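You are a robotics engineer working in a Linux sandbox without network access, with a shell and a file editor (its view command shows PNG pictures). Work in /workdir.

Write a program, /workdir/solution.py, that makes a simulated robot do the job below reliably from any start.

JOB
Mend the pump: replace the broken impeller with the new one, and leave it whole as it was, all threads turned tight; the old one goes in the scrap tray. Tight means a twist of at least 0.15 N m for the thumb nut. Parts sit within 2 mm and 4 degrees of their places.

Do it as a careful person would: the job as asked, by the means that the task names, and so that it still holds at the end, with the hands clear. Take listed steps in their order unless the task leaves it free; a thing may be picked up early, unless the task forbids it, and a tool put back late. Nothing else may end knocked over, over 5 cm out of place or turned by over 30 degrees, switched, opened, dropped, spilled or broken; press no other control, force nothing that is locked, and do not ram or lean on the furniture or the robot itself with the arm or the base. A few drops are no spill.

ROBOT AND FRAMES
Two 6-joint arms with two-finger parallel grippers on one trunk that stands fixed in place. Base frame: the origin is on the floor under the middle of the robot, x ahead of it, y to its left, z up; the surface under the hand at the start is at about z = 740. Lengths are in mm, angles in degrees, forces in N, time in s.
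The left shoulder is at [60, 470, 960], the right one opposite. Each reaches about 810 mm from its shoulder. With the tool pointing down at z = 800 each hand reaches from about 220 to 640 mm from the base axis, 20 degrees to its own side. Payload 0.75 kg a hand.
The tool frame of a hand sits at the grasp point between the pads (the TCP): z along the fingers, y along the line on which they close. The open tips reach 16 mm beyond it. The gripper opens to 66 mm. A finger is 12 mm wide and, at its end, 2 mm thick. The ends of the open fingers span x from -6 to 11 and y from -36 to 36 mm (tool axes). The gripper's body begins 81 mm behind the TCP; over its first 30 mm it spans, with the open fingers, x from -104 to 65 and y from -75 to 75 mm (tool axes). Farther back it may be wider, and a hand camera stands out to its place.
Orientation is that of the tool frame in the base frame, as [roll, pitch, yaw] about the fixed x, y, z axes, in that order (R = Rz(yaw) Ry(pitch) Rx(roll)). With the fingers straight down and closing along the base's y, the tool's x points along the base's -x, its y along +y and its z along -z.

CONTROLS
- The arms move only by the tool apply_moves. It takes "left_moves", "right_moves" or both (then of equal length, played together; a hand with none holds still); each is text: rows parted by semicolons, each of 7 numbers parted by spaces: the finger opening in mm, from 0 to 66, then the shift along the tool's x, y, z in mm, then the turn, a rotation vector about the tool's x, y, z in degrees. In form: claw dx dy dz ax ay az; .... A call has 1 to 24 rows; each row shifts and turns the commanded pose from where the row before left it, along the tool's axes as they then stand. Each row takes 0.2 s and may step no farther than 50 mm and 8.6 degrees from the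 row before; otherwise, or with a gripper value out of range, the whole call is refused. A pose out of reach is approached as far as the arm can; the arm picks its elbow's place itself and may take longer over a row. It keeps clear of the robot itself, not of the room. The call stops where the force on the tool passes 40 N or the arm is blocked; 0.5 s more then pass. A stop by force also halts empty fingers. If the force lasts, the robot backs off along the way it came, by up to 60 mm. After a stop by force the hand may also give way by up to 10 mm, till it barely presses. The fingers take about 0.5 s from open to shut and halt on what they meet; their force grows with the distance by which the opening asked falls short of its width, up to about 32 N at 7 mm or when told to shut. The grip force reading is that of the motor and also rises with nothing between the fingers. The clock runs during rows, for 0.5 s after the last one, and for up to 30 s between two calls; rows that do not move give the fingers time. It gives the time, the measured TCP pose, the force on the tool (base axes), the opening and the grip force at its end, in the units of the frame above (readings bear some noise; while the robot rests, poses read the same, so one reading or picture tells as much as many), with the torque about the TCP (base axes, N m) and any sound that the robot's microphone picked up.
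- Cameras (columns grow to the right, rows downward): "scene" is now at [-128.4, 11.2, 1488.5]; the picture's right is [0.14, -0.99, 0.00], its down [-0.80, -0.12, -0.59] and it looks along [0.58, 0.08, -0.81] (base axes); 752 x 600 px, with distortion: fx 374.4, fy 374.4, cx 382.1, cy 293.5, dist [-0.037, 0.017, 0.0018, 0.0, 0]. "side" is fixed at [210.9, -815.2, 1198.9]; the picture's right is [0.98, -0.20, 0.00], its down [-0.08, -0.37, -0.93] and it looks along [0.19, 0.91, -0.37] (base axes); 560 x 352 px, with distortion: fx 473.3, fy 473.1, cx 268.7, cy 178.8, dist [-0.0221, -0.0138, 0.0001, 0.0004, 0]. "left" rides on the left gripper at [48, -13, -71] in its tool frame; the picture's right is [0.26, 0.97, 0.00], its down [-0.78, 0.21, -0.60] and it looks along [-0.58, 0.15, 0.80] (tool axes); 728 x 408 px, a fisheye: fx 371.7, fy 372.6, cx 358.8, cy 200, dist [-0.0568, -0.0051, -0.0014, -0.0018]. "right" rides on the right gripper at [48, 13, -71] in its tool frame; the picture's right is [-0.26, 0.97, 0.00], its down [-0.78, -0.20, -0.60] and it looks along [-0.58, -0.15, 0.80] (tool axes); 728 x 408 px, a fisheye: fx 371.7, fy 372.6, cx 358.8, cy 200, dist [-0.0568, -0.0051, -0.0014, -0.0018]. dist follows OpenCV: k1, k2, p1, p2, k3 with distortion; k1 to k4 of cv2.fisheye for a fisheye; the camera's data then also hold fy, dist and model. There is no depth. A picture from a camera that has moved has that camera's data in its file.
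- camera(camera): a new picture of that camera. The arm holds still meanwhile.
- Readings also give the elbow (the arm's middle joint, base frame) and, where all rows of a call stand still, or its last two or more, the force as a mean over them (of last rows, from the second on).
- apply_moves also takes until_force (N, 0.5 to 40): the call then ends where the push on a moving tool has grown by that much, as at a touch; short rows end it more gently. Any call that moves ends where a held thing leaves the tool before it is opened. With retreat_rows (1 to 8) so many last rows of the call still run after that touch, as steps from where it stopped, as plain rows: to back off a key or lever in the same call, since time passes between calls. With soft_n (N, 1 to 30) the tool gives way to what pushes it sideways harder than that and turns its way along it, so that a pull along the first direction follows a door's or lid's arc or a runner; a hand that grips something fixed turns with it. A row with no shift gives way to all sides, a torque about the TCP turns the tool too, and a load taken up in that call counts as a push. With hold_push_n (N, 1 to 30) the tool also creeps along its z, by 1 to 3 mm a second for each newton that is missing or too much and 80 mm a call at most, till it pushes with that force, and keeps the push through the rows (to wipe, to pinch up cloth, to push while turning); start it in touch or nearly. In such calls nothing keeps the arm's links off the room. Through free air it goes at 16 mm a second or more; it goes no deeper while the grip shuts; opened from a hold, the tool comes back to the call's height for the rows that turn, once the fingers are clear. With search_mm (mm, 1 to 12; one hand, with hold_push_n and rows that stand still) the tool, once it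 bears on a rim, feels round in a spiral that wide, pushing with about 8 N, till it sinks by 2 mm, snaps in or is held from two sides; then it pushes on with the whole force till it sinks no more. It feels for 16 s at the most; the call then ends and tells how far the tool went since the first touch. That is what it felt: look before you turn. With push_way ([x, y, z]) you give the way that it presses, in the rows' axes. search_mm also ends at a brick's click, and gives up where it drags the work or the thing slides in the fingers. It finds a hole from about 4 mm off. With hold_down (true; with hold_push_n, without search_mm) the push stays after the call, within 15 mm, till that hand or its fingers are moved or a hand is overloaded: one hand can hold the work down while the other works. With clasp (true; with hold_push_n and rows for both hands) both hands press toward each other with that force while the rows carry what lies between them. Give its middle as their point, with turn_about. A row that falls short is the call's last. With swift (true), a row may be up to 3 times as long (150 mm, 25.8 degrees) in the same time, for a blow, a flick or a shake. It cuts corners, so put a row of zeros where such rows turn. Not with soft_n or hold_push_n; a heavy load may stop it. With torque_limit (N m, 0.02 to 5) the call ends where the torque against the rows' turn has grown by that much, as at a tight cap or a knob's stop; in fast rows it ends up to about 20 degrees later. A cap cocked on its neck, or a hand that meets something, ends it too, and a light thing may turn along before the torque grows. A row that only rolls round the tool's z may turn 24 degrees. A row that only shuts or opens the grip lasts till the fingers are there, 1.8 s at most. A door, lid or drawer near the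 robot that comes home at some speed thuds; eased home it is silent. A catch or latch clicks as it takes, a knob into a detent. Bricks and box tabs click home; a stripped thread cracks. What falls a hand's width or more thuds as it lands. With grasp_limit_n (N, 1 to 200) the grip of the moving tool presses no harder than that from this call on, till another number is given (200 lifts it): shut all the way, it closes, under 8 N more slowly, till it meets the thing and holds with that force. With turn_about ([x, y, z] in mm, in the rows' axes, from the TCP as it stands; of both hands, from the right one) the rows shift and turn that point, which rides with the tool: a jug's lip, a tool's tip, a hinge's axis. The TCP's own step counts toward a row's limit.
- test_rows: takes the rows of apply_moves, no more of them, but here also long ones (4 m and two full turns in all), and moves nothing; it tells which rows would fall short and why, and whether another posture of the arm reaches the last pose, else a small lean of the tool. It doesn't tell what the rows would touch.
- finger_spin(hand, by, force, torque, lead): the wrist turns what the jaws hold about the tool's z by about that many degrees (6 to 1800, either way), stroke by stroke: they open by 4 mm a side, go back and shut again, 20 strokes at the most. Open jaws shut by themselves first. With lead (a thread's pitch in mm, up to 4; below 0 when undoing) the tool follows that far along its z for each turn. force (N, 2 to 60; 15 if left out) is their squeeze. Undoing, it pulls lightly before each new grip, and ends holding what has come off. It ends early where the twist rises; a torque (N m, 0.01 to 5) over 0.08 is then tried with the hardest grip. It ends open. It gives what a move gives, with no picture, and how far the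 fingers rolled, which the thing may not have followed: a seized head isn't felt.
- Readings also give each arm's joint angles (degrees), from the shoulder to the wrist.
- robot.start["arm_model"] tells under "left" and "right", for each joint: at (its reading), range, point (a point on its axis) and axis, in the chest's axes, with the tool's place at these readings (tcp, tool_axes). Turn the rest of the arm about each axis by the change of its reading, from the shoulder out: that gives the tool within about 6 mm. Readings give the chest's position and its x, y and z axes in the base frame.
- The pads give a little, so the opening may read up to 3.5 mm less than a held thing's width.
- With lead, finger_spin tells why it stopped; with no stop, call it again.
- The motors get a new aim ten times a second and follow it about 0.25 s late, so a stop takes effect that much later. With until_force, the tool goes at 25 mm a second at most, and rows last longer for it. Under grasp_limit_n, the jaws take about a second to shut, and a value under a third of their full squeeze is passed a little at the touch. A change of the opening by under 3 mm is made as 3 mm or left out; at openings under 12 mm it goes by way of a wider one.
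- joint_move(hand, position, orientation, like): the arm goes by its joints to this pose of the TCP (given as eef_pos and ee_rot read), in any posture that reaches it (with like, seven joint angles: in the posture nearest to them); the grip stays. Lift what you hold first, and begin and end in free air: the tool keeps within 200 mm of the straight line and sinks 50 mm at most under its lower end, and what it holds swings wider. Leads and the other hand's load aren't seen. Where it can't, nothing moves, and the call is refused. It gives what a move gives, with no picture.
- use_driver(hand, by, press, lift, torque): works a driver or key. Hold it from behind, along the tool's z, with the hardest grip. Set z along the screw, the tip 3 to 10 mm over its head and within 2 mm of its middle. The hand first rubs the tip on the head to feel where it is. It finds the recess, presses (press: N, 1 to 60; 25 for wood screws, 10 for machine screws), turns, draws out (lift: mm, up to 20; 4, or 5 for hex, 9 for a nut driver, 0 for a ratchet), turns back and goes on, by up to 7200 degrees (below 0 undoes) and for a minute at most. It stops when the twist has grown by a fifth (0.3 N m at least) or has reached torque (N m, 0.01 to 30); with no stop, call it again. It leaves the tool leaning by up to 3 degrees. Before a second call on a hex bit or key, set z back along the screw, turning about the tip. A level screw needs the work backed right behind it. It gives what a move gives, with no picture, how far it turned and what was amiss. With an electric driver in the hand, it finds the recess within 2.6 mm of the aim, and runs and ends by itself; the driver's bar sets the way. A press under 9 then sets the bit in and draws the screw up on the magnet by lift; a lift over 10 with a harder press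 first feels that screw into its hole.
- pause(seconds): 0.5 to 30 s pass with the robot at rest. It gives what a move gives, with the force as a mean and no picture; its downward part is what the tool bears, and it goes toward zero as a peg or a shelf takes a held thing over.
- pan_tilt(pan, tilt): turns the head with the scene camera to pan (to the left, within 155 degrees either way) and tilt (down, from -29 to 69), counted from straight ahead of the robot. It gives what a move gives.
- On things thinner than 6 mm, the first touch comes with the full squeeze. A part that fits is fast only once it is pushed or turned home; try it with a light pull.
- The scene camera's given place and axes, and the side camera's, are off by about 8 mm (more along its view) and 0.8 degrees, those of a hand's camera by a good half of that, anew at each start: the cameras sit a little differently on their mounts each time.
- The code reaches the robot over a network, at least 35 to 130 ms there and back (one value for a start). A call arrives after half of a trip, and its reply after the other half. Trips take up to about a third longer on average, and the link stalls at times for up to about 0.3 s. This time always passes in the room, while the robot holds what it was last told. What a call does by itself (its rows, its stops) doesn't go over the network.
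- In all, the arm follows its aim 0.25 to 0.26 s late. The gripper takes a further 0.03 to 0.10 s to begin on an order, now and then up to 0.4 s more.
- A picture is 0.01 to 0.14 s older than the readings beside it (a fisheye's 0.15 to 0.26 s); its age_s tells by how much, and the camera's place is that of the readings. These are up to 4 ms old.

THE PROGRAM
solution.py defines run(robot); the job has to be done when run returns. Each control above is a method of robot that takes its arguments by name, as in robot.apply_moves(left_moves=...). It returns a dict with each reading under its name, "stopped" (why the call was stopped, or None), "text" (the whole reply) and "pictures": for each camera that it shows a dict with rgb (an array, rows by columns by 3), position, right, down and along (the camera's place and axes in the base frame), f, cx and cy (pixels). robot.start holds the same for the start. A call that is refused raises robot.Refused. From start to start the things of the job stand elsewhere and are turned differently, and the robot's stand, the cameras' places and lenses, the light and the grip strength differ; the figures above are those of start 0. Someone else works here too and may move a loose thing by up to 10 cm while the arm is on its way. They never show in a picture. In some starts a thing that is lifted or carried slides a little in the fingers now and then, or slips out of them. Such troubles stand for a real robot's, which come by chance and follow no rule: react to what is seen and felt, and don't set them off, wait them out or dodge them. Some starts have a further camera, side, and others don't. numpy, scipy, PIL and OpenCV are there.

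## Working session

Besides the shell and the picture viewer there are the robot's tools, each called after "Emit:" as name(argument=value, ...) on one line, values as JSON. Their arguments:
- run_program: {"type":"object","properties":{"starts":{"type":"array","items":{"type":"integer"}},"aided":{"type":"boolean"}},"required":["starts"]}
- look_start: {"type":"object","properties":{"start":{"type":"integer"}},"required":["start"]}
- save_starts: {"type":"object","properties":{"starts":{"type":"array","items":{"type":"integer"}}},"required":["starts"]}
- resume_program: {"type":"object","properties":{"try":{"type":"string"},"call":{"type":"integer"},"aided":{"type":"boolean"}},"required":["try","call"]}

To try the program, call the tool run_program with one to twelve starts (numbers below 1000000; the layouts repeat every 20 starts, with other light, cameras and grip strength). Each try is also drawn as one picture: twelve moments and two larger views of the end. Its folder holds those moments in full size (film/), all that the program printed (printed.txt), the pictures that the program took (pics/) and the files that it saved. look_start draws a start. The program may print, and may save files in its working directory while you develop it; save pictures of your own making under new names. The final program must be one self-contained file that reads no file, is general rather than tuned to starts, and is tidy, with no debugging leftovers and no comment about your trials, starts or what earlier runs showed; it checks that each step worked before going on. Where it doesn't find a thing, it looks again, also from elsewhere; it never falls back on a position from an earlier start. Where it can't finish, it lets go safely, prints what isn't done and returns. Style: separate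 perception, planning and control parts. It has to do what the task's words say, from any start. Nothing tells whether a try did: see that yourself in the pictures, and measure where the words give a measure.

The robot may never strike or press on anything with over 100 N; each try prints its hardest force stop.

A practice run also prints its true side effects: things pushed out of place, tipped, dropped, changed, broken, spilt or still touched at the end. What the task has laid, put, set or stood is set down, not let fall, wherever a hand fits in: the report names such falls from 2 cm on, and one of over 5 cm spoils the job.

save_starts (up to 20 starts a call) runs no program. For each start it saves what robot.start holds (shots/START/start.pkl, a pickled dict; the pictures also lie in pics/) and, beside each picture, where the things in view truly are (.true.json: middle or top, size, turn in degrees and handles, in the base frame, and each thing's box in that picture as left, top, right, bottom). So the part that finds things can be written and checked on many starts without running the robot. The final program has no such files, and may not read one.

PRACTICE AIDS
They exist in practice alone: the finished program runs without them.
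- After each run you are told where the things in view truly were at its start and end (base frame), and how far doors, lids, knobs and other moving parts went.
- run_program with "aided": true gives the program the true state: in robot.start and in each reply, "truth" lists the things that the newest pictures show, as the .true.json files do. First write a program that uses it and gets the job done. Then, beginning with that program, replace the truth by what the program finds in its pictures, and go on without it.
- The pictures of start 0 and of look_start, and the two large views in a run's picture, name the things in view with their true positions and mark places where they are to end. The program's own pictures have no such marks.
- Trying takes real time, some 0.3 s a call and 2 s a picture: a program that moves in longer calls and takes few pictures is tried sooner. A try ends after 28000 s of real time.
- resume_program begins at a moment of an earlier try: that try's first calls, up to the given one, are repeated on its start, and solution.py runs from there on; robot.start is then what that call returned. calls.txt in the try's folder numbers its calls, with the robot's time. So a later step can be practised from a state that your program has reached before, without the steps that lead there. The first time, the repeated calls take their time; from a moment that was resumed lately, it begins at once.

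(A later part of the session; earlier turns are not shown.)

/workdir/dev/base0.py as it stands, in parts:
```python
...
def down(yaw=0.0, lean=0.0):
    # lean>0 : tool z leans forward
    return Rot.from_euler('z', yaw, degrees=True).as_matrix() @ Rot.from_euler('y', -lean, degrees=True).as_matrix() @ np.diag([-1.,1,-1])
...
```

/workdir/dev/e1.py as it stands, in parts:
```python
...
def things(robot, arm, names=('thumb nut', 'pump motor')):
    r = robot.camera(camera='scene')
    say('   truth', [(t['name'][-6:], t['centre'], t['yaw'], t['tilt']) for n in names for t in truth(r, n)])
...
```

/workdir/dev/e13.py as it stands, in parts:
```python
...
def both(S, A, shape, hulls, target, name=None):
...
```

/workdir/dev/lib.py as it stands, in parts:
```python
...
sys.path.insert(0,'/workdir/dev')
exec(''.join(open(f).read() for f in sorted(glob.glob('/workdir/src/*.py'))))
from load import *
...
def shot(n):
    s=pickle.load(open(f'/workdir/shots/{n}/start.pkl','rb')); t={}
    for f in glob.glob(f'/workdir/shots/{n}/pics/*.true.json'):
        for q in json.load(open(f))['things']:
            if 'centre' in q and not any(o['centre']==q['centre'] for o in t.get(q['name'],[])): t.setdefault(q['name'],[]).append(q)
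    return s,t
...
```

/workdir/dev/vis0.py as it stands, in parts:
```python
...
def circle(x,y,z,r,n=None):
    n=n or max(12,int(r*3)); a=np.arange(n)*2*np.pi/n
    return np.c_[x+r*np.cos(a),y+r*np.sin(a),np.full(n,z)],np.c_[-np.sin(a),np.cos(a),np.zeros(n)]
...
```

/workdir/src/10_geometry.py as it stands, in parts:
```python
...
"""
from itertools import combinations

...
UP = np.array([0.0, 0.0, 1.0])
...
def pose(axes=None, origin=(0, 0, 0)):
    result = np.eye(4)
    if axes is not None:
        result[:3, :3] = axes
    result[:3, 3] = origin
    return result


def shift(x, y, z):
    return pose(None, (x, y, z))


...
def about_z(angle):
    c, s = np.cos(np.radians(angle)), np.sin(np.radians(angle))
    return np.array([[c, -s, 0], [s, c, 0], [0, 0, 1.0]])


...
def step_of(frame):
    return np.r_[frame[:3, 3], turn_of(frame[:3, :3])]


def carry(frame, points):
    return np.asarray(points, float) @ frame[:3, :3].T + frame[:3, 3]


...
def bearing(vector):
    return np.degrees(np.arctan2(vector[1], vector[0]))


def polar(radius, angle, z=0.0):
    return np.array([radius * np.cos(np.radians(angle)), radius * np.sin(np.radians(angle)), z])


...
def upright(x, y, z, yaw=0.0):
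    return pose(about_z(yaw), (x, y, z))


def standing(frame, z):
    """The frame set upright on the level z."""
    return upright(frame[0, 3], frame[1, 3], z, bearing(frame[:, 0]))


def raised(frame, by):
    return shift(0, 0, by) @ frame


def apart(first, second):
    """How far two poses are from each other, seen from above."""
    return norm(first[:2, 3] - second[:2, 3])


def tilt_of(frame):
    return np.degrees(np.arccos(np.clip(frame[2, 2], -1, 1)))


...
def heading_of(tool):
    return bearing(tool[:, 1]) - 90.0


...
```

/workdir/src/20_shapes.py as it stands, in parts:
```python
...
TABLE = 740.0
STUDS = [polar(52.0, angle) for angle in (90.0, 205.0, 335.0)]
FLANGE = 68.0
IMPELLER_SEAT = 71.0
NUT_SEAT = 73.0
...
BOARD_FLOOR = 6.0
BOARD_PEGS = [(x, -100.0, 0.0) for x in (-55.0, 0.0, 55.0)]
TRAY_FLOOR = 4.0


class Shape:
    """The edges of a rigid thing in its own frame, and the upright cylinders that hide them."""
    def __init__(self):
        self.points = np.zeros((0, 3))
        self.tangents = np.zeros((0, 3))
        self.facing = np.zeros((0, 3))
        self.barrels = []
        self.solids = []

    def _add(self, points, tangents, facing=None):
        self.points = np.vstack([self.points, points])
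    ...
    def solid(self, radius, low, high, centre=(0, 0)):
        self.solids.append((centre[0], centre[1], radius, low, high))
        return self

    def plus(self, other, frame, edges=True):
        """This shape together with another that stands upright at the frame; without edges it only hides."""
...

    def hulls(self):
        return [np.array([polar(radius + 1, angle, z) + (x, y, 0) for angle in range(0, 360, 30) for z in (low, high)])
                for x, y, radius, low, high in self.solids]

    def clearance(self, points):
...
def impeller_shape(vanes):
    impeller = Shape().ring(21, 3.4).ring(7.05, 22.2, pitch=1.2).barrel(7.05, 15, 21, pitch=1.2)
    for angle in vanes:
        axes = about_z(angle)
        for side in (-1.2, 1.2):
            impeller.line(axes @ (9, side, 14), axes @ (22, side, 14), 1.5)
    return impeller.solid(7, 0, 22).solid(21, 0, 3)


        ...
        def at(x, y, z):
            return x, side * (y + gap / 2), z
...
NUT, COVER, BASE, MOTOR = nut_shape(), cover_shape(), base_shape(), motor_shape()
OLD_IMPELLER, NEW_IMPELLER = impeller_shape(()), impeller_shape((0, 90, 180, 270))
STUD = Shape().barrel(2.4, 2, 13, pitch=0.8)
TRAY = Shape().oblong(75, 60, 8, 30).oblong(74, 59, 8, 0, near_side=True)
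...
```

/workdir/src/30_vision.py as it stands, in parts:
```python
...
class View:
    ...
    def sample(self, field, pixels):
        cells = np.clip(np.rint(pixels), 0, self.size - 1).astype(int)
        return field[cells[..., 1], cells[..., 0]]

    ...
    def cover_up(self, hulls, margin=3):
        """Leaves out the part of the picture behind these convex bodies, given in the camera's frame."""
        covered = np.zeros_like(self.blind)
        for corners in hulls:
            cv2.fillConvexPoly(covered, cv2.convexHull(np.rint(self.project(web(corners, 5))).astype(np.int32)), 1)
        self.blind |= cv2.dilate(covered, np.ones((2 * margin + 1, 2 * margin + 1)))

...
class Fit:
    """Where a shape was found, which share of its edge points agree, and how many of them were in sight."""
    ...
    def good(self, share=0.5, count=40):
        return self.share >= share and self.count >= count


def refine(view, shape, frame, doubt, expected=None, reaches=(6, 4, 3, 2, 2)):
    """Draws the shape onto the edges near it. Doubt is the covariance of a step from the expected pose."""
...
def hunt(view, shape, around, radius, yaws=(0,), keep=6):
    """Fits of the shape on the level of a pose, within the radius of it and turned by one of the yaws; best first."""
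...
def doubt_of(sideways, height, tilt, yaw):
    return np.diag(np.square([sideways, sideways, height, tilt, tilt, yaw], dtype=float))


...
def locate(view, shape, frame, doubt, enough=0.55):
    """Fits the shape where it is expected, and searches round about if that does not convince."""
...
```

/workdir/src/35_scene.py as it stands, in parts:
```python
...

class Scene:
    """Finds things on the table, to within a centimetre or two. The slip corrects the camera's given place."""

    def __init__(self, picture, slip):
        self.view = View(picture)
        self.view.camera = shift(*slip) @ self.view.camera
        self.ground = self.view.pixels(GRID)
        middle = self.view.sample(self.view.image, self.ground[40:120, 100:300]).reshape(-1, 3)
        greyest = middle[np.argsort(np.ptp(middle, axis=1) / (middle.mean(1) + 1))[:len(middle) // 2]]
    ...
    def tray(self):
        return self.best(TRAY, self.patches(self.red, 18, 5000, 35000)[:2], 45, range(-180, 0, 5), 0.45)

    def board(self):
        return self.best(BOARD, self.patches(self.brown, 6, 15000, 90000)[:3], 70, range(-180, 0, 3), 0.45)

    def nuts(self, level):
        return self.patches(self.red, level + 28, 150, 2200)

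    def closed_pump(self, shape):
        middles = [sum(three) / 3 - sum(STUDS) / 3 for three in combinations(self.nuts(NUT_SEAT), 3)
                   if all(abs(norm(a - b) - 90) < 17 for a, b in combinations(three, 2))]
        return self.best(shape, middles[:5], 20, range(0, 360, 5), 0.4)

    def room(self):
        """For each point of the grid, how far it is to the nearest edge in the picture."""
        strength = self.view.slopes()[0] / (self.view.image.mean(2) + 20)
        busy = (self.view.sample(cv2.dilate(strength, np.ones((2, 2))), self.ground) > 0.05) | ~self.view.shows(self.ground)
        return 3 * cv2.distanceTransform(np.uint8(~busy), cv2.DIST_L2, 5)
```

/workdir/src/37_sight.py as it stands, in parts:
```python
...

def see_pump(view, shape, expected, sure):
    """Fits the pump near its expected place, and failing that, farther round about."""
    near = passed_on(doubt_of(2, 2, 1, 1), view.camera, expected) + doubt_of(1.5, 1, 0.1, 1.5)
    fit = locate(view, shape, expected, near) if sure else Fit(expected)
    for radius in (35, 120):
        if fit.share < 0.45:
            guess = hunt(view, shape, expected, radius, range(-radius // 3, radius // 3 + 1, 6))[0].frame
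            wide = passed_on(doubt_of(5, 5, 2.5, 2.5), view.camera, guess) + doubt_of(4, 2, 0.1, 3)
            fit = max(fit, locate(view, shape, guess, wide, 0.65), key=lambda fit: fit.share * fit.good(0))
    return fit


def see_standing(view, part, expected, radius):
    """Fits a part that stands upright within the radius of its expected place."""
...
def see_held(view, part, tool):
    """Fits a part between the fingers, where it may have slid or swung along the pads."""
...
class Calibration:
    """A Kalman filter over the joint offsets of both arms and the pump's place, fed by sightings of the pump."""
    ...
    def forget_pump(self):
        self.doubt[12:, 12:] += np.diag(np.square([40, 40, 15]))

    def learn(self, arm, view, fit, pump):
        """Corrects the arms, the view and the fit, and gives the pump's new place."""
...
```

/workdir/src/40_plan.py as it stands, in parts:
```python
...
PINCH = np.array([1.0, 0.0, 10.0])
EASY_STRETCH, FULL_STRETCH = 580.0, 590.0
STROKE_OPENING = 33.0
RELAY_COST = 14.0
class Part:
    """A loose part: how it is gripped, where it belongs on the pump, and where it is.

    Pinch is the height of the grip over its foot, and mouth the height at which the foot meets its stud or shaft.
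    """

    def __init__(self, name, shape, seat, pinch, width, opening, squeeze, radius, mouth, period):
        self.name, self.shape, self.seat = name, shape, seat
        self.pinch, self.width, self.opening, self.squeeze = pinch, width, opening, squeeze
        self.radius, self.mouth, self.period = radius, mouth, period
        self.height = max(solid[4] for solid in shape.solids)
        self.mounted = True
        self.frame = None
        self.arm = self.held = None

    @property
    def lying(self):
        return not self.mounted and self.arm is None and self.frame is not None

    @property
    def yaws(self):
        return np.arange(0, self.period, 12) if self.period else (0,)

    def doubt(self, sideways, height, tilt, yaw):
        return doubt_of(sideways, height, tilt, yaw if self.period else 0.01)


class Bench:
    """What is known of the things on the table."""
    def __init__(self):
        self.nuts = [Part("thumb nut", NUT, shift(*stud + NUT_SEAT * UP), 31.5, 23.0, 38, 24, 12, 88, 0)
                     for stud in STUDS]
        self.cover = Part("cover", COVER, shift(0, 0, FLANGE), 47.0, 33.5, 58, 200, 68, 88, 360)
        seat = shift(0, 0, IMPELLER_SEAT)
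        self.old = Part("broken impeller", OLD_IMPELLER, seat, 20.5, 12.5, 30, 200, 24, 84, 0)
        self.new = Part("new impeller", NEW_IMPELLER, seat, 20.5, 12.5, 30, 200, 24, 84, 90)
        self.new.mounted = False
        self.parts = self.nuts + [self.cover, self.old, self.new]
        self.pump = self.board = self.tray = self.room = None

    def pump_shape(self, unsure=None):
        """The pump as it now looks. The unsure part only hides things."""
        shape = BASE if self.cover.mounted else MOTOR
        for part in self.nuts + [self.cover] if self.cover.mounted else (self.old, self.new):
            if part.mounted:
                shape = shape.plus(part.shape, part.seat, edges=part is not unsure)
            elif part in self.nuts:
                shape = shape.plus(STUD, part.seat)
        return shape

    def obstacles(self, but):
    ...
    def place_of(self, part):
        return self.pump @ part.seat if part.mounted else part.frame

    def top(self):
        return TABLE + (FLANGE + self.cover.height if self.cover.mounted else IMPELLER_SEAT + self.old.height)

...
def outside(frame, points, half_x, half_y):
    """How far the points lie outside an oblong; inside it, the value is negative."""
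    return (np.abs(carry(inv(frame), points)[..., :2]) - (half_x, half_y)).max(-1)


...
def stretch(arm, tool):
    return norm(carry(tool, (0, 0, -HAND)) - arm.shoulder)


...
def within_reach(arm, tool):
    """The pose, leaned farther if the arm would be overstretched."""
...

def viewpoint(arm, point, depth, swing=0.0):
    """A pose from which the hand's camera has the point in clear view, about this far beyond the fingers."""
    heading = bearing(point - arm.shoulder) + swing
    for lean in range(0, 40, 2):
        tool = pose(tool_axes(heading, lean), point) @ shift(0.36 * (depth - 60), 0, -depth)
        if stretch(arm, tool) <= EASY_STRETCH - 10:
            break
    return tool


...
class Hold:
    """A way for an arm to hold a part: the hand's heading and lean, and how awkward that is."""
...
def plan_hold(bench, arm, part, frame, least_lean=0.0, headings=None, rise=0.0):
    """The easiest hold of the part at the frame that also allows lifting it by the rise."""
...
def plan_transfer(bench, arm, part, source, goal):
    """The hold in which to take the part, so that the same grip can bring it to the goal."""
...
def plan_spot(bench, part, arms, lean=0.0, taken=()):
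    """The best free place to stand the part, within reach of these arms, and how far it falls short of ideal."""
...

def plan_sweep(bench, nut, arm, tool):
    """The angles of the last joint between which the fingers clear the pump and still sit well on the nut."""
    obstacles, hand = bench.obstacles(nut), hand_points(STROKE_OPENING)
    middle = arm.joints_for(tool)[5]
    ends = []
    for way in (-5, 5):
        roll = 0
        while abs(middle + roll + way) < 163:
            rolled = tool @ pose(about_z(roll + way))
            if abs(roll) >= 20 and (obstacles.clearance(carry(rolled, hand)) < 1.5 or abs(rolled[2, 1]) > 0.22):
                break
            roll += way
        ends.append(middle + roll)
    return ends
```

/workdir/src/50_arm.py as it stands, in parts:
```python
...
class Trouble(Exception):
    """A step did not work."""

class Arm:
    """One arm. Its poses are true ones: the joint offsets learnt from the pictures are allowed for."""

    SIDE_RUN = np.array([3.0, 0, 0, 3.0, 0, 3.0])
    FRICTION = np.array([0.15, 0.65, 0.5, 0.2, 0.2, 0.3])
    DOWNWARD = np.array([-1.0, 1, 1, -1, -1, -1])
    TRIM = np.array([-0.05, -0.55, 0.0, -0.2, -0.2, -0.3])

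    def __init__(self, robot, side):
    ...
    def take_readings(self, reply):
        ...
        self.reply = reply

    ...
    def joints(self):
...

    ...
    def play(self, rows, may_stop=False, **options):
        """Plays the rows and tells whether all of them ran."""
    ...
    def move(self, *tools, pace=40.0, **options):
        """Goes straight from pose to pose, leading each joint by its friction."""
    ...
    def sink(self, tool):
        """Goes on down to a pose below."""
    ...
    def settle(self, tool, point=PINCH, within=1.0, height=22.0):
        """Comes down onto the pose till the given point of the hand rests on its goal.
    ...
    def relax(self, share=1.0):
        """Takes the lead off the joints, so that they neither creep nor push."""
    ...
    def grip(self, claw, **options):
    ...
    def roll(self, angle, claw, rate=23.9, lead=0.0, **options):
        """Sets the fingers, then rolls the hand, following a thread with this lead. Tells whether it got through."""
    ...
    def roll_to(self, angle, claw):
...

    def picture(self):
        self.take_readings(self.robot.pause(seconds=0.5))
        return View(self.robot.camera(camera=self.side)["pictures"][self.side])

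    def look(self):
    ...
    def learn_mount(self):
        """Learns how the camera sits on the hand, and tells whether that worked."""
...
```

```bash
cd /workdir && cat > src/60_skills.py <<'E'
# ======================================================================================================
# Control: finding, taking, setting down and fitting parts
# ======================================================================================================


class Eyes:
    """Moves the cameras about and keeps the bench up to date. One arm works while the other waits at home."""

    def __init__(self, robot):
        self.robot = robot
        self.arms = [Arm(robot, "left"), Arm(robot, "right")]
        self.bench = Bench()
        self.calibration = Calibration(self.arms)
        self.slip = np.zeros(3)

    def travel(self, arm, goal):
        """Goes up, over everything that stands on the table, and down to the goal."""
        for other in self.arms:
            if other is not arm and goal is not arm.home:
                self.go_home(other)
        load = self.bench.load_of(arm)
        level = self.bench.top() + 22 + (load.pinch + 12 if load else 18)
        start, end = (raised(at, max(0, level - at[2, 3])) for at in (arm.tool, goal))
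        legs = [(start, 20), (end, 25 if load else 40)] if apart(start, end) > 15 else []
        for tool, pace in legs + [(goal, 20)]:
            tool = within_reach(arm, tool)
            if norm(step_of(inv(arm.tool) @ tool)) > 6:
                arm.move(tool, pace=pace)

    def go_home(self, arm):
        if norm((arm.tool - arm.home)[:3, 3]) > 40:
            self.travel(arm, arm.home)

    def scenes(self):
        """Pictures from the head with the arms out of the way, each from another angle."""
        for turn_to in (None, (18, 45), (-18, 45), (0, 52)):
            for arm in self.arms:
                self.go_home(arm)
            if turn_to:
                self.robot.pan_tilt(pan=turn_to[0], tilt=turn_to[1])
            self.robot.pause(seconds=0.5)
            yield Scene(self.robot.camera(camera="scene")["pictures"]["scene"], self.slip)

    def survey(self):
        """Finds the board, the tray and the free room, and the pump if it is not yet known."""
        bench = self.bench
        for scene in self.scenes():
            bench.board, bench.tray = newest(scene.board(), bench.board), newest(scene.tray(), bench.tray)
            if bench.pump is None:
                bench.pump = scene.closed_pump(bench.pump_shape())
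            if bench.board is not None and bench.tray is not None and bench.pump is not None:
                bench.room = scene.room()
                return
        raise Trouble("the pump, the board or the tray is not in sight")

    def calibrate(self, arm):
        """Learns how the camera sits and how far the joints are off, from three views of the pump."""
        for inward in (0, 120, 220):
            self.travel(arm, shift(0, -np.sign(arm.shoulder[1]) * inward, 0) @ arm.home)
            if arm.learn_mount():
                break
        for depth, swing in ((160, 0), (120, 40), (120, -40)):
            self.travel(arm, viewpoint(arm, carry(self.bench.pump, 70 * UP), depth, swing))
            self.sight_pump(arm, arm.look())

    def align_head(self):
        """Learns how far the head's camera is off, from where it shows the pump."""
        seen = next(self.scenes()).closed_pump(self.bench.pump_shape())
        if seen is not None and apart(seen, self.bench.pump) < 40:
            self.slip += (self.bench.pump - seen)[:3, 3]

    def sight_pump(self, arm, view, unsure=None):
        """Where the pump stands as seen from this hand."""
        bench = self.bench
        fit = see_pump(view, bench.pump_shape(unsure), bench.pump)
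        if not fit.good(0.4, 25):
            raise PumpGone("the pump is not where it was")
        bench.pump = self.calibration.learn(arm, view, fit, bench.pump)
        return fit.frame

    def find_pump(self):
        bench = self.bench
        for scene in self.scenes():
            fit = hunt(scene.view, bench.pump_shape(), bench.pump, 120, range(-45, 46, 5))[0]
            if fit.good(0.4):
                bench.pump = standing(fit.frame, TABLE)
                self.calibration.forget_pump()
                return

    def sight_held(self, part):
        """Measures how the part sits in the fingers, and gives the picture with the part left out."""
        view = part.arm.look()
        fit = see_held(view, part, part.arm.tool)
        if not part.fills(part.arm.gap) or not fit.good(0.4, 25):
            raise Trouble(f"the {part.name} does not sit in the fingers")
        part.held = inv(part.arm.tool) @ fit.frame
        view.cover_up([carry(inv(view.camera) @ fit.frame, hull) for hull in part.shape.hulls(part.bulge)])
        return view

    def sight_mounted(self, arm, part, play):
        """Where a part stands on the pump, and how it lies to its seat. It may stand higher by about the play."""
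        view = arm.look()
        seat = self.sight_pump(arm, view, part) @ part.seat
        shape = part.shape.plus(self.bench.pump_shape(part, without=True), inv(part.seat), edges=False)
        fit = locate(view, shape, raised(seat, play / 2), part.doubt(0.7, play, 0.5, 2))
        if not fit.good(0.4, 25):
            raise Trouble(f"the {part.name} is not on the pump")
        return fit.frame, step_of(inv(seat) @ fit.frame)

    def sight_standing(self, arm, part, radius):
        """Updates the place of a part that stands on the table, and tells whether it is there."""
        fit = see_standing(arm.look(), part, part.frame, radius)
        found = fit.good() and not self.bench.taken(fit.frame, part)
        if found:
            part.frame = standing(fit.frame, fit.frame[2, 3])
        return found

    def visit(self, arm, part):
        """Looks down on the place of a part, and tells whether it is there."""
        arm.claw = part.opening
        self.travel(arm, viewpoint(arm, carry(part.frame, part.height * UP), 80))
        return self.sight_standing(arm, part, 30)

    def search(self, part):
        """Looks for a part with the head, and checks each likely place with a hand."""
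        bench = self.bench
        last = part.frame
        for scene in self.scenes():
            around = raised(bench.board, BOARD_FLOOR) if last is None else last
            guesses = [guess for guess in scene.candidates(part, around) if not bench.taken(guess, part)]
            for guess in guesses[:3]:
                part.frame = standing(guess, bench.level(guess[:3, 3]))
                if self.visit(min(self.arms, key=lambda arm: norm(guess[:3, 3] - arm.shoulder)), part):
                    return
        part.frame = last
        raise Trouble(f"the {part.name} is nowhere to be seen")

    def sight_tray(self, arm):
        """Looks at the tray from the hand, and tells whether it is about where it was."""
        bench, load = self.bench, self.bench.load_of(arm)
        view = self.sight_held(load) if load else arm.look()
        guess = hunt(view, TRAY, bench.tray, 30, range(-12, 13, 4))[0].frame
        fit = refine(view, TRAY, guess, doubt_of(4, 2, 1, 3))
        if fit.good(0.4, 25):
            bench.tray = standing(fit.frame, TABLE)
        return fit.good(0.4, 25)


class Hands(Eyes):
    """What the robot can do with a part."""

    FEELERS = [(0, 0, 0)] * 2 + [polar(radius, angle) for radius in (0.8, 1.5) for angle in range(0, 1800, 144)[:5]]

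    def let_go(self, part):
        """Opens the fingers and draws the hand straight up."""
        arm = part.arm
        arm.relax()
        arm.grip(part.opening)
        part.arm = None
        arm.move(raised(arm.tool, 25), pace=8)

    def take(self, part, hold):
        """Takes the part from the table or off the pump. Tells whether it came free."""
        arm, bench = hold.arm, self.bench
        arm.claw = part.opening
        self.travel(arm, raised(hold.tool(part, bench.place_of(part)), 45))
        if part.mounted:
            self.sight_pump(arm, arm.look(), part)
        arm.settle(raised(hold.tool(part, bench.place_of(part)), 24), within=3)
        if part.mounted:
            frame = self.sight_mounted(arm, part, 4 if part in bench.nuts else 1)[0]
        elif self.sight_standing(arm, part, 8):
            frame = part.frame
        else:
            raise Trouble(f"the {part.name} is gone")
        arm.settle(hold.tool(part, frame))
        arm.relax(0.5)
        arm.grip(0, grasp_limit_n=part.squeeze)
        if not part.fills(arm.gap):
            raise Trouble(f"the fingers did not close on the {part.name}")
        start = arm.tool
        if part.mounted and part in bench.nuts:
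            arm.move(raised(start, 7), pace=2)
            if arm.tool[2, 3] < start[2, 3] + 3:
                arm.relax()
                arm.grip(part.opening)
                return False
        part.arm, part.held, part.mounted = arm, inv(start) @ frame, False
        arm.move(raised(start, 26), pace=3)
        arm.move(within_reach(arm, raised(start, 45)), pace=10)
        self.sight_held(part)
        return True

    def set_down(self, part, spot):
        """Lowers the part till it touches, and lets go."""
        arm, bench = part.arm, self.bench
        heading = plan_hold(bench, arm, part, spot, lean_of(part)).heading
        self.travel(arm, hand_for(part, raised(spot, 30), heading))
        try:
            self.sight_held(part)
            clear = 8
        except Trouble:
            if not part.fills(arm.gap):
                raise
            clear = 24
        goal = hand_for(part, spot, heading)
        arm.move(raised(goal, clear), pace=8)
        lag = arm.tool[2, 3] - goal[2, 3] - clear
        for height in range(clear - 11 if clear < 12 else clear - 5, -25, -4):
            arm.move(raised(goal, height - lag), pace=3)
            if arm.tool[2, 3] > goal[2, 3] + height + 2.5:
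                break
        part.frame = standing(arm.tool @ part.held, spot[2, 3])
        self.let_go(part)
        if not self.sight_standing(arm, part, 8):
            print(f"The {part.name} does not stand where it was set down.")

    def fetch(self, part, goal):
        """Gets the part into a hand that can bring it to the goal, by way of the table if no one arm does both."""
        bench = self.bench
        for _ in range(4):
            if part.arm:
                if can_bring(part, goal):
                    return
                hold = Hold(part.arm, 0, lean_of(part), 0)
                spot = plan_spot(bench, part, self.arms, hold.lean)[0]
            else:
                if not part.mounted:
                    if part.frame is None or not self.visit(plan_route(bench, self.arms, part, goal)[0].arm, part):
                        self.search(part)
                hold, spot = plan_route(bench, self.arms, part, goal)
                self.take(part, hold)
            if spot is not None:
                self.set_down(part, spot)
        raise Trouble(f"the {part.name} cannot be brought to its place")

    def sight_both(self, part):
        """The pump's place, and the pose of the held part in the pump's frame."""
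        pump = self.sight_pump(part.arm, self.sight_held(part))
        return pump, inv(pump) @ part.arm.tool @ part.held

    def dock(self, part):
        """Threads the held part onto its studs or shaft, and lowers it till it rests."""
        arm, bench = part.arm, self.bench
        hover = part.hover
        heading = None if part is bench.cover else plan_hold(bench, arm, part, bench.pump @ hover, lean_of(part)).heading
        self.travel(arm, hand_for(part, raised(bench.pump @ hover, 35), heading))
        pump, _ = self.sight_both(part)
        inward = polar(0.25, bearing(arm.shoulder - pump[:3, 3]))
        for feeler in self.FEELERS:
            aim = shift(*inward + feeler)
            for attempt in range(4):
                arm.settle(hand_for(part, aim @ pump @ hover, heading), part.held[:3, 3], 0.35 if attempt else 0.8)
                pump, _ = self.sight_both(part)
                miss = step_of(inv(aim @ pump @ hover) @ arm.tool @ part.held)
                if norm(miss[:2]) < 0.5 and abs(miss[2]) < 2 and (heading is not None or abs(miss[5]) < 0.6):
                    break
            goal = hand_for(part, aim @ pump @ hover, heading)
            arm.sink(raised(goal, -9))
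            if self.height_of(part) < part.mouth - 2.2:
                for push in (3, 8):
                    arm.move(raised(arm.tool, part.rest - self.height_of(part) - push), pace=3)
                    if self.height_of(part) < part.rest + 1.8:
                        return
            arm.move(raised(goal, 6), pace=3)
        raise Trouble(f"the {part.name} does not go on")

    def height_of(self, part):
        """How high the held part is in the pump's frame. The arm may be bent by a touch, so it learns nothing."""
        view = self.sight_held(part)
        fit = see_pump(view, self.bench.pump_shape(), self.bench.pump)
        return (inv(fit.frame if fit.good(0.4, 25) else self.bench.pump) @ part.arm.tool @ part.held)[2, 3]

    def press_home(self, part):
        """Presses the part on till it holds against a light pull."""
        arm = part.arm
        for force in (28, 33, 37):
            arm.move(raised(arm.tool, -46), pace=2, until_force=force, may_stop=True)
            arm.relax()
            pressed = arm.tool
            arm.move(raised(pressed, 9), pace=2)
            if arm.tool[2, 3] < pressed[2, 3] + 4 and self.height_of(part) < part.seat[2, 3] + 1.5:
                return
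        raise Trouble(f"the {part.name} does not snap on")

    def strokes(self, nut, way):
        """Readies the open hand for one stroke after another, and gives the arm and the range of its roll."""
        bench = self.bench
        hold = min((plan_hold(bench, arm, nut, bench.place_of(nut)) for arm in self.arms), key=lambda hold: hold.cost)
        arm = hold.arm
        arm.claw = STROKE_OPENING
        self.travel(arm, raised(hold.tool(nut, bench.place_of(nut)), 45))
        self.sight_pump(arm, arm.look(), nut)
        for _ in range(25):
            arm.settle(raised(hold.tool(nut, bench.place_of(nut)), 26), within=3)
            tool = hold.tool(nut, raised(self.sight_mounted(arm, nut, 4)[0], 0.5 * way))
            arm.settle(tool, within=0.7)
            arm.relax(0.5)
            low, high = plan_sweep(bench, nut, arm, tool)
            middle, undone = arm.joints[5], nut.undone
            while True:
                yield arm, low, middle, high
                drift = carry(arm.tool, PINCH) - carry(tool, PINCH) - UP * (nut.undone - undone) * LEAD / 360
                if norm(drift[:2]) > 2.5 or abs(drift[2]) > 2.5 or not nut.fills(arm.gap):
                    break
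            arm.roll_to(middle, STROKE_OPENING)
        raise Trouble("the hand does not stay on the thumb nut")

    def stroke(self, nut, arm, start, angle, **options):
        """Turns the nut by one stroke, and tells whether the hand got through."""
        arm.roll_to(start, STROKE_OPENING)
        before = arm.joints[5]
        through = arm.roll(angle, 0, lead=LEAD, may_stop=True, **options)
        if nut.fills(arm.gap):
            nut.undone -= arm.joints[5] - before
        return through

    def leave_nut(self, arm, middle):
        arm.roll_to(middle, STROKE_OPENING)
        arm.move(raised(arm.tool, 25), pace=8)

    def unscrew(self, nut, angle):
        """Undoes the nut till it has been turned back by this angle in all."""
        for arm, low, middle, high in self.strokes(nut, -1):
            self.stroke(nut, arm, high, low - high, grasp_limit_n=200 if nut.undone < 100 else 24)
            if nut.undone >= angle:
                return self.leave_nut(arm, middle)

    def screw_tight(self, nut):
        """Runs the nut down and turns it till the twist is well over what counts as tight."""
        limit = 0.1
        for arm, low, middle, high in self.strokes(nut, 1):
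            angle = min(high - low, max(100, nut.undone - 100))
            start = np.clip(middle - angle / 2, low, high - angle)
            through = self.stroke(nut, arm, start, angle, grasp_limit_n=20, torque_limit=limit)
            if through and nut.undone > -60:
                continue
            if self.try_twist(nut, arm, middle) > TIGHT + 0.06:
                self.leave_nut(arm, middle)
                if self.sight_mounted(arm, nut, 2)[1][2] < 1.5:
                    nut.undone = 0.0
                    return
                raise Trouble("the thumb nut binds before it is down")
            limit = min(0.18, limit + 0.02 * (not through))
            if nut.undone < -2500:
                raise Trouble("the thumb nut does not get tight")

    def try_twist(self, nut, arm, middle):
        """Turns the nut on slowly with a firm grip, and gives the twist beyond the wrist's own friction."""
        arm.roll_to(middle - 22, STROKE_OPENING)
        arm.roll(12, STROKE_OPENING, rate=3)
        friction = arm.twist
        arm.roll(18, 0, rate=3, grasp_limit_n=29)
        return abs(arm.twist - friction) * nut.fills(arm.gap)


E
cat > src/70_job.py <<'E'
# ======================================================================================================
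# The job
# ======================================================================================================


class Job(Hands):
    """The steps of the job. Each can be begun anew from whatever state a mishap has left."""

    def steps(self):
        bench = self.bench
        steps = [("find the things", self.prepare)]
        steps += [(f"take off thumb nut {k + 1}", partial(self.remove, nut)) for k, nut in enumerate(bench.nuts)]
        steps += [("take off the cover", partial(self.remove, bench.cover)),
                  ("put the broken impeller in the scrap tray", self.scrap),
                  ("press the new impeller on", partial(self.mount, bench.new)),
                  ("put the cover on", partial(self.mount, bench.cover))]
        steps += [(f"screw thumb nut {k + 1} tight", partial(self.mount, nut)) for k, nut in enumerate(bench.nuts)]
        return steps

    def prepare(self):
        self.survey()
        for arm in self.arms:
            self.calibrate(arm)
        self.align_head()

    def remove(self, part):
        """Takes a nut or the cover off the pump and stands it on a free spot."""
        bench = self.bench
        if part.mounted or part.arm:
            self.survey()
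        if part.arm:
            return self.set_down(part, plan_spot(bench, part, [part.arm], lean_of(part))[0])
        for angle in THREAD + np.array([60, 600, 1300, 2400]):
            if not part.mounted:
                return
            if part in bench.nuts and part.undone < angle:
                self.unscrew(part, angle)
            hold, spot = plan_removal(bench, self.arms, part)
            if self.take(part, hold):
                return self.set_down(part, spot)
        raise Trouble(f"the {part.name} does not come off")

    def scrap(self):
        bench, part = self.bench, self.bench.old
        self.survey()
        if not (part.lying and in_tray(bench, part.frame)):
            self.fetch(part, plan_scrap_spot(bench, self.arms))
            arm = part.arm
            self.travel(arm, within_reach(arm, viewpoint(arm, carry(bench.tray, 15 * UP), 150)))
            if not self.sight_tray(arm):
                self.survey()
            self.set_down(part, plan_scrap_spot(bench, [arm]))
        arm = min(self.arms, key=lambda arm: norm(bench.tray[:3, 3] - arm.shoulder))
        if not self.visit(arm, part):
            self.search(part)
        self.travel(arm, viewpoint(arm, carry(bench.tray, 15 * UP), 150))
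        self.sight_tray(arm)
        if not in_tray(bench, part.frame):
            raise Trouble("the broken impeller is not in the tray")

    def mount(self, part):
        """Puts a part on the pump and makes it fast."""
        bench = self.bench
        if not part.mounted:
            self.fetch(part, bench.pump @ part.hover)
            self.dock(part)
            if part is bench.new:
                self.press_home(part)
                part.seat = part.seat @ pose(about_z(bearing((inv(bench.pump) @ part.arm.tool @ part.held)[:, 0])))
            arm, part.mounted, part.undone = part.arm, True, THREAD
            self.let_go(part)
            if part not in bench.nuts:
                off = self.sight_mounted(arm, part, 2)[1]
                if norm(off[:3]) > 2.5:
                    raise Trouble(f"the {part.name} does not sit right")
        if part in bench.nuts:
            self.screw_tight(part)

    def recover(self, trouble):
        """Brings the hands out of the work, and notes a part that was lost from the fingers."""
        bench = self.bench
        for arm in self.arms:
            arm.rest()
            part = bench.load_of(arm)
            if part and not part.fills(arm.gap):
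                frame = arm.tool @ part.held
                part.arm, part.frame = None, standing(frame, bench.level(frame[:3, 3]))
            if not bench.load_of(arm):
                arm.grip(min(66, max(arm.gap + 10, 30)))
            if apart(arm.tool, arm.home) > 40:
                arm.move(within_reach(arm, raised(arm.tool, 30)), pace=5)
        if isinstance(trouble, PumpGone):
            self.find_pump()

    def persist(self, action, attempts=5):
        """Does a step, beginning it anew after each mishap. Tells whether it was done."""
        trouble = None
        for _ in range(attempts):
            try:
                if trouble:
                    self.recover(trouble)
                action()
                return True
            except (Trouble, self.robot.Refused) as mishap:
                trouble = mishap
                print(f"Mishap: {mishap}.")
        return False

    def withdraw(self):
        """Sets down whatever is still held and takes the hands away."""
        for arm in self.arms:
            part = self.bench.load_of(arm)
            if part:
                self.set_down(part, plan_spot(self.bench, part, [arm], lean_of(part))[0])
            self.go_home(arm)


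def run(robot):
    job = Job(robot)
    steps = job.steps()
    while steps and job.persist(steps[0][1]):
        print(f"Done: {steps.pop(0)[0]}.")
    if steps:
        job.persist(partial(job.recover, None))
        print("Not done: " + "; ".join(name for name, _ in steps) + ".")
    job.persist(job.withdraw)
E
python3 - <<'E'
def sub(path, a, b):
    path='/workdir/src/'+path; s=open(path).read(); assert a in s,(path,a); open(path,'w').write(s.replace(a,b,1))
sub('10_geometry.py','from itertools','from functools import partial\nfrom itertools')
sub('20_shapes.py','''    def hulls(self):
        return [np.array([polar(radius + 1, angle, z) + (x, y, 0) for angle in range(0, 360, 30) for z in (low, high)])
                for x, y, radius, low, high in self.solids]
''','''    def hulls(self):
        return [np.array([polar(radius + 1, angle, z) + (x, y, 0) for angle in range(0, 360, 30) for z in (low, high)])
                for x, y, radius, low, high in self.solids + self.swept]
''')
sub('20_shapes.py','''        self.solids = []
''','''        self.solids = []
        self.swept = []
''')
sub('20_shapes.py','''    return impeller.solid(7, 0, 22)''','''    impeller.swept.append((0, 0, 22, 0, 14))
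    return impeller.solid(7, 0, 22)''')
sub('20_shapes.py','''TRAY_FLOOR = 4.0
''','''TRAY_FLOOR = 4.0
LEAD, THREAD = 0.8, 2200.0
TIGHT = 0.15
''')
sub('60_skills.py','part.shape.hulls(part.bulge)','part.shape.hulls()')
sub('37_sight.py','def see_pump(view, shape, expected, sure):','def see_pump(view, shape, expected):')
sub('37_sight.py',' if sure else Fit(expected)','')
sub('50_arm.py','''class Arm:''','''class PumpGone(Trouble):
    """The pump has to be found anew."""


class Arm:''')
sub('50_arm.py','''    def picture(self):
        self.take_readings(self.robot.pause(seconds=0.5))
''','''    def rest(self):
        self.take_readings(self.robot.pause(seconds=0.5))

    def picture(self):
        self.rest()
''')
sub('35_scene.py','''    def room(self):''','''    def candidates(self, part, around):
        """Likely places of a part that was last known at a pose, best first."""
        if part.shape is NUT:
            return sorted((shift(*middle) for middle in self.nuts(0)), key=lambda frame: apart(frame, around))
        yaws = np.arange(0, part.period, 10 if part.period > 90 else 30) if part.period else (0,)
        return [fit.frame for fit in hunt(self.view, part.shape, around, 175, yaws)]

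    def room(self):''')
sub('35_scene.py','''class Scene:''','''def newest(found, known):
    return known if found is None else found


class Scene:''')
sub('40_plan.py','''    Pinch is the height of the grip over its foot, and mouth the height at which the foot meets its stud or shaft.
    """

    def __init__(self, name, shape, seat, pinch, width, opening, squeeze, radius, mouth, period):
        self.name, self.shape, self.seat = name, shape, seat
        self.pinch, self.width, self.opening, self.squeeze = pinch, width, opening, squeeze
        self.radius, self.mouth, self.period = radius, mouth, period
        self.height = max(solid[4] for solid in shape.solids)
        self.mounted = True
        self.frame = None
        self.arm = self.held = None
''','''    Pinch is the height of the grip over its foot. At the height of the mouth the foot meets its stud or shaft, and
    at that of the rest it comes to lie by itself. It looks the same after a turn by the period (0: by any angle).
    """

    def __init__(self, name, shape, seat, *, pinch, width, opening, squeeze, radius, mouth, rest, period):
        self.name, self.shape, self.seat = name, shape, seat
        self.pinch, self.width, self.opening, self.squeeze = pinch, width, opening, squeeze
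        self.radius, self.mouth, self.rest, self.period = radius, mouth, rest, period
        self.height = max(solid[4] for solid in shape.solids)
        self.hover = raised(seat, mouth + 4 - seat[2, 3])
        self.mounted = True
        self.frame = None
        self.arm = self.held = None
        self.undone = 0.0

    def fills(self, gap):
        return abs(gap - self.width) < 3.5
''')
sub('40_plan.py','''        self.nuts = [Part("thumb nut", NUT, shift(*stud + NUT_SEAT * UP), 31.5, 23.0, 38, 24, 12, 88, 0)
                     for stud in STUDS]
        self.cover = Part("cover", COVER, shift(0, 0, FLANGE), 47.0, 33.5, 58, 200, 68, 88, 360)
        seat = shift(0, 0, IMPELLER_SEAT)
        self.old = Part("broken impeller", OLD_IMPELLER, seat, 20.5, 12.5, 30, 200, 24, 84, 0)
        self.new = Part("new impeller", NEW_IMPELLER, seat, 20.5, 12.5, 30, 200, 24, 84, 90)
''','''        self.nuts = [Part("thumb nut", NUT, shift(*stud + NUT_SEAT * UP), pinch=31.5, width=23.0, opening=36,
                          squeeze=24, radius=12, mouth=88, rest=78, period=0) for stud in STUDS]
        self.cover = Part("cover", COVER, shift(0, 0, FLANGE), pinch=47, width=33.5, opening=54, squeeze=200,
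                          radius=68, mouth=88, rest=FLANGE, period=360)
        impeller = partial(Part, seat=shift(0, 0, IMPELLER_SEAT), pinch=20.5, width=12.5, opening=30, squeeze=200,
                           radius=24, mouth=84, rest=72.5)
        self.old = impeller("broken impeller", OLD_IMPELLER, period=0)
        self.new = impeller("new impeller", NEW_IMPELLER, period=90)
''')
sub('40_plan.py','''    def pump_shape(self, unsure=None):
        """The pump as it now looks. The unsure part only hides things."""
        shape = BASE if self.cover.mounted else MOTOR
        for part in self.nuts + [self.cover] if self.cover.mounted else (self.old, self.new):
            if part.mounted:
                shape = shape.plus(part.shape, part.seat, edges=part is not unsure)
            elif part in self.nuts:
                shape = shape.plus(STUD, part.seat)
        return shape
''','''    def load_of(self, arm):
        return next((part for part in self.parts if part.arm is arm), None)

    def pump_shape(self, unsure=None, without=False):
        """The pump as it now looks. An unsure nut only hides things; on request the part is left out."""
        shape = BASE if self.cover.mounted else MOTOR
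        for part in self.nuts + [self.cover] if self.cover.mounted else (self.old, self.new):
            if part.mounted and not (without and part is unsure):
                shape = shape.plus(part.shape, part.seat, edges=part is not unsure or part not in self.nuts)
            elif part in self.nuts and not part.mounted:
                shape = shape.plus(STUD, part.seat)
        return shape

    def taken(self, frame, but):
        """Whether another part is known to be at this place."""
        return any(part is not but and (part.mounted or part.lying) and apart(frame, self.place_of(part)) < 20
                   for part in self.parts)
''')
sub('40_plan.py','''def viewpoint(''','''def lean_of(part):
    """By how much the hand leans while the part in it is upright."""
    return 180 - tilt_of(part.held)


def hand_for(part, frame, heading=None):
    """The hand's pose that brings the held part to the frame; with a heading, the part is turned to suit it."""
    if heading is not None:
        frame = frame @ pose(about_z(heading - heading_of(frame @ inv(part.held))))
    return frame @ inv(part.held)


def viewpoint(''')
s=open('/workdir/src/40_plan.py').read()
s=s.replace('''def plan_sweep(''','''def can_bring(part, goal):
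    heading = None if part.period == 360 else bearing(goal[:3, 3] - part.arm.shoulder)
    return stretch(part.arm, hand_for(part, goal, heading)) < FULL_STRETCH


def plan_route(bench, arms, part, goal):
    """How to take the part for the goal, and the spot on which to hand it over if that is easier than going direct."""
    source = bench.place_of(part)
    direct = min((plan_transfer(bench, arm, part, source, goal) for arm in arms), key=lambda hold: hold.cost)
    if direct.cost > RELAY_COST:
        spot, shortfall = plan_spot(bench, part, arms, 6)
        first, second = (min((plan_transfer(bench, arm, part, *leg) for arm in arms), key=lambda hold: hold.cost)
                         for leg in ((source, spot), (spot, goal)))
        if first.arm is not second.arm and max(first.cost, second.cost) + shortfall + 4 < direct.cost:
            return first, spot
    return direct, None


def plan_removal(bench, arms, part):
    """The hold in which to take a nut or the cover off, and where to stand it. Nuts leave room for the cover."""
    taken = [] if part is bench.cover else [(bench.cover, plan_removal(bench, arms, bench.cover)[1])]
    options = []
    for arm in arms:
        hold = plan_hold(bench, arm, part, bench.pump @ part.hover)
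        spot, shortfall = plan_spot(bench, part, [arm], hold.lean, taken)
        options.append((hold.cost + shortfall, hold, spot))
    return min(options, key=lambda option: option[0])[1:]


def plan_scrap_spot(bench, arms):
    """The middle of the tray, or a nearer place on its floor if that is a long reach."""
    points = [carry(bench.tray, (x, y, TRAY_FLOOR)) for x in (0, -30, 30) for y in (0, -15, 15)]
    return shift(*min(points, key=lambda point: max(560, min(norm((point - arm.shoulder)[:2]) for arm in arms))))


def in_tray(bench, frame):
    return outside(bench.tray, frame[:3, 3], 75, 60) < -10


def plan_sweep(''',1); open('/workdir/src/40_plan.py','w').write(s)
E
cat > /tmp/b.py <<'E'
import sys,time,types; sys.path.insert(0,'/workdir/dev')
from lib import *
ims=[]
for n in range(20):
    s,t=shot(n); rb=types.SimpleNamespace(start=s); arms=[Arm(rb,'left'),Arm(rb,'right')]
    B=Bench(); S=Scene(s['pictures']['scene'],(0,0,0)); B.pump=S.closed_pump(B.pump_shape()); B.board=S.board(); B.tray=newest(S.tray(),upright(540,-260,TABLE,-90)); B.room=S.room(); o=''; t0=time.time()
    B.new.frame=standing(S.candidates(B.new,raised(B.board,6))[0],TABLE+6)
    im=S.view.sample(S.view.rgb,S.ground)[...,::-1].copy(); im[B.room==0]//=2
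    def mark(F,r,c): cv2.circle(im,(int((F[1,3]+600)/3),int((F[0,3]-180)/3)),int(r/3),c,2)
    for p in B.nuts+[B.cover]:
        h,sp=plan_removal(B,arms,p); sf=plan_spot(B,p,[h.arm],h.lean)[1]; p.mounted=False; p.frame=sp; mark(sp,p.radius,(0,255,0) if h.arm.side=='left' else (255,128,0)); o+=' %s%2.0f/%2.0f'%(h.arm.side[0],h.lean,sf)
    for p,goal in ((B.old,plan_scrap_spot(B,arms)),(B.new,B.pump@B.new.hover)):
        o+=' |'
        for k in range(3):
            h,sp=plan_route(B,arms,p,goal); o+=' %s%2.0f/%2.0f'%(h.arm.side[0],h.lean,h.cost); p.mounted=False
            if sp is None: break
            p.frame=sp; mark(sp,24,(0,255,255) if p is B.new else (255,0,255))
        p.frame=goal
    B.new.mounted=True; o+=' |'
    for p in [B.cover]+B.nuts:
        h,sp=plan_route(B,arms,p,B.pump@p.hover); o+=' %s%2.0f/%2.0f%s'%(h.arm.side[0],h.lean,h.cost,'' if sp is None else 'R'); p.mounted=True
    print('%2d'%n,o,'%.0fs'%(time.time()-t0)); ims.append(im[::-1,::-1][30:,50:370])
cv2.imwrite('view/m.jpg',np.vstack([np.hstack(ims[k:k+5]) for k in range(0,20,5)]))
E
python3 /tmp/b.py
```

```text
 0  l 0/ 2 l 0/ 2 r 0/ 2 r 0/ 2 | r 0/ 0 | l 0/ 0 | r 0/ 2 l 0/ 0 l 0/ 0 r 0/ 0 3s
 1  l 0/ 2 l 0/ 2 r 0/ 2 l 0/ 5 | r 0/ 0 | l 0/ 0 | l 0/ 1 l 0/ 1 l 0/ 0 r 0/ 0 3s
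 2  r12/ 2 r 1/ 2 r 0/ 2 r 0/ 2 | r13/13 | l29/30 | r 0/ 2 r12/12 r 1/ 2 r 0/ 0 3s
 3  r 0/ 2 r 0/ 2 r 0/ 2 r 0/ 2 | r 0/ 0 | l 0/ 0 r 7/ 7 | r 0/ 3 r 0/ 1 r 0/ 0 r 0/ 0 2s
 4  r10/ 2 r 2/ 2 r 0/ 2 r 0/44 | r 0/ 0 | l16/17 | r21/23 r10/10 r 2/ 3 r 0/ 0 3s
 5  r 3/ 2 r10/ 2 r 0/ 2 r 0/ 2 | r 0/ 0 | l 0/ 0 r 4/ 4 | r 0/ 2 r 3/ 4 r10/10 r 0/ 0 3s
 6  l 0/ 2 l 0/ 2 l 0/ 2 l 0/32 | r14/14 | l 0/ 0 | l 7/ 8 l 0/ 0 l 0/ 0 l 0/ 0 3s
 7  r 7/ 2 l 1/ 2 r 0/ 2 r 0/ 3 | r 0/ 0 | l14/14 | r 0/ 2 r 7/ 7 l 1/ 1 r 0/ 0 4s
 8  r 0/ 2 l 0/ 2 r 0/ 2 r 0/25 | r 0/ 0 | l 2/ 2 | r 0/ 2 r 0/ 0 l 0/ 0 r 0/ 0 3s
 9  r 0/ 2 r 0/ 2 r 0/ 2 r 0/ 2 | r 0/ 0 | l16/16 | r 0/ 2 r 0/ 0 r 0/ 0 r 0/ 0 4s
10  l19/ 2 l 0/ 2 r 1/ 2 r16/ 6 | r15/15 | l 7/ 7 | r16/18 l19/19 l 0/ 0 r 1/ 1 5s
11  r20/ 2 r 0/ 2 r 4/ 2 r 7/ 2 | r 6/ 6 | l 7/ 7 r 6/ 6 | r 7/ 8 r20/20 r 0/ 0 r 4/ 4 4s
12  r 0/ 2 r 0/ 2 r 0/ 2 r 0/34 | r 0/ 0 | l 0/ 0 r 8/ 8 | r 0/ 2 r 0/ 0 r 0/ 0 r 0/ 0 4s
13  l11/ 2 l 0/ 2 l 0/ 2 r20/14 | l 0/ 0 r 0/ 0 | l 0/ 0 | l42/49 l11/11 l 0/ 0 l 0/ 0 4s
14  l 9/ 2 l 0/ 2 l 0/ 2 l 0/19 | r18/18 | l 0/ 0 | l12/14 l 9/ 9 l 0/ 0 l 0/ 1 4s
15  l10/ 2 l 0/ 2 r 6/ 2 r16/ 2 | r15/15 | l 7/ 7 | r16/17 l10/11 l 0/ 0 r 6/ 6 4s
16  r 3/ 2 r 0/ 2 r 0/ 2 r 0/ 8 | r 0/ 0 | l23/23 | r 0/ 2 r 3/ 3 r 0/ 1 r 0/ 0 3s
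17  r 5/ 2 l 0/ 2 r 0/ 2 r 0/ 6 | r 0/ 0 | l 5/ 5 | r 0/ 1 r 5/ 5 l 0/ 0 r 0/ 0 3s
18  l 0/ 2 l 0/ 2 l 0/ 2 r21/ 2 | r19/19 | l 0/ 0 | r21/24 l 0/ 0 l 0/ 0 l 0/ 1 4s
19  l 0/ 2 l 0/ 2 r 0/ 2 l 0/11 | r 0/ 0 | l 0/ 0 | l 0/ 1 l 0/ 1 l 0/ 0 r 0/ 0 3s
```

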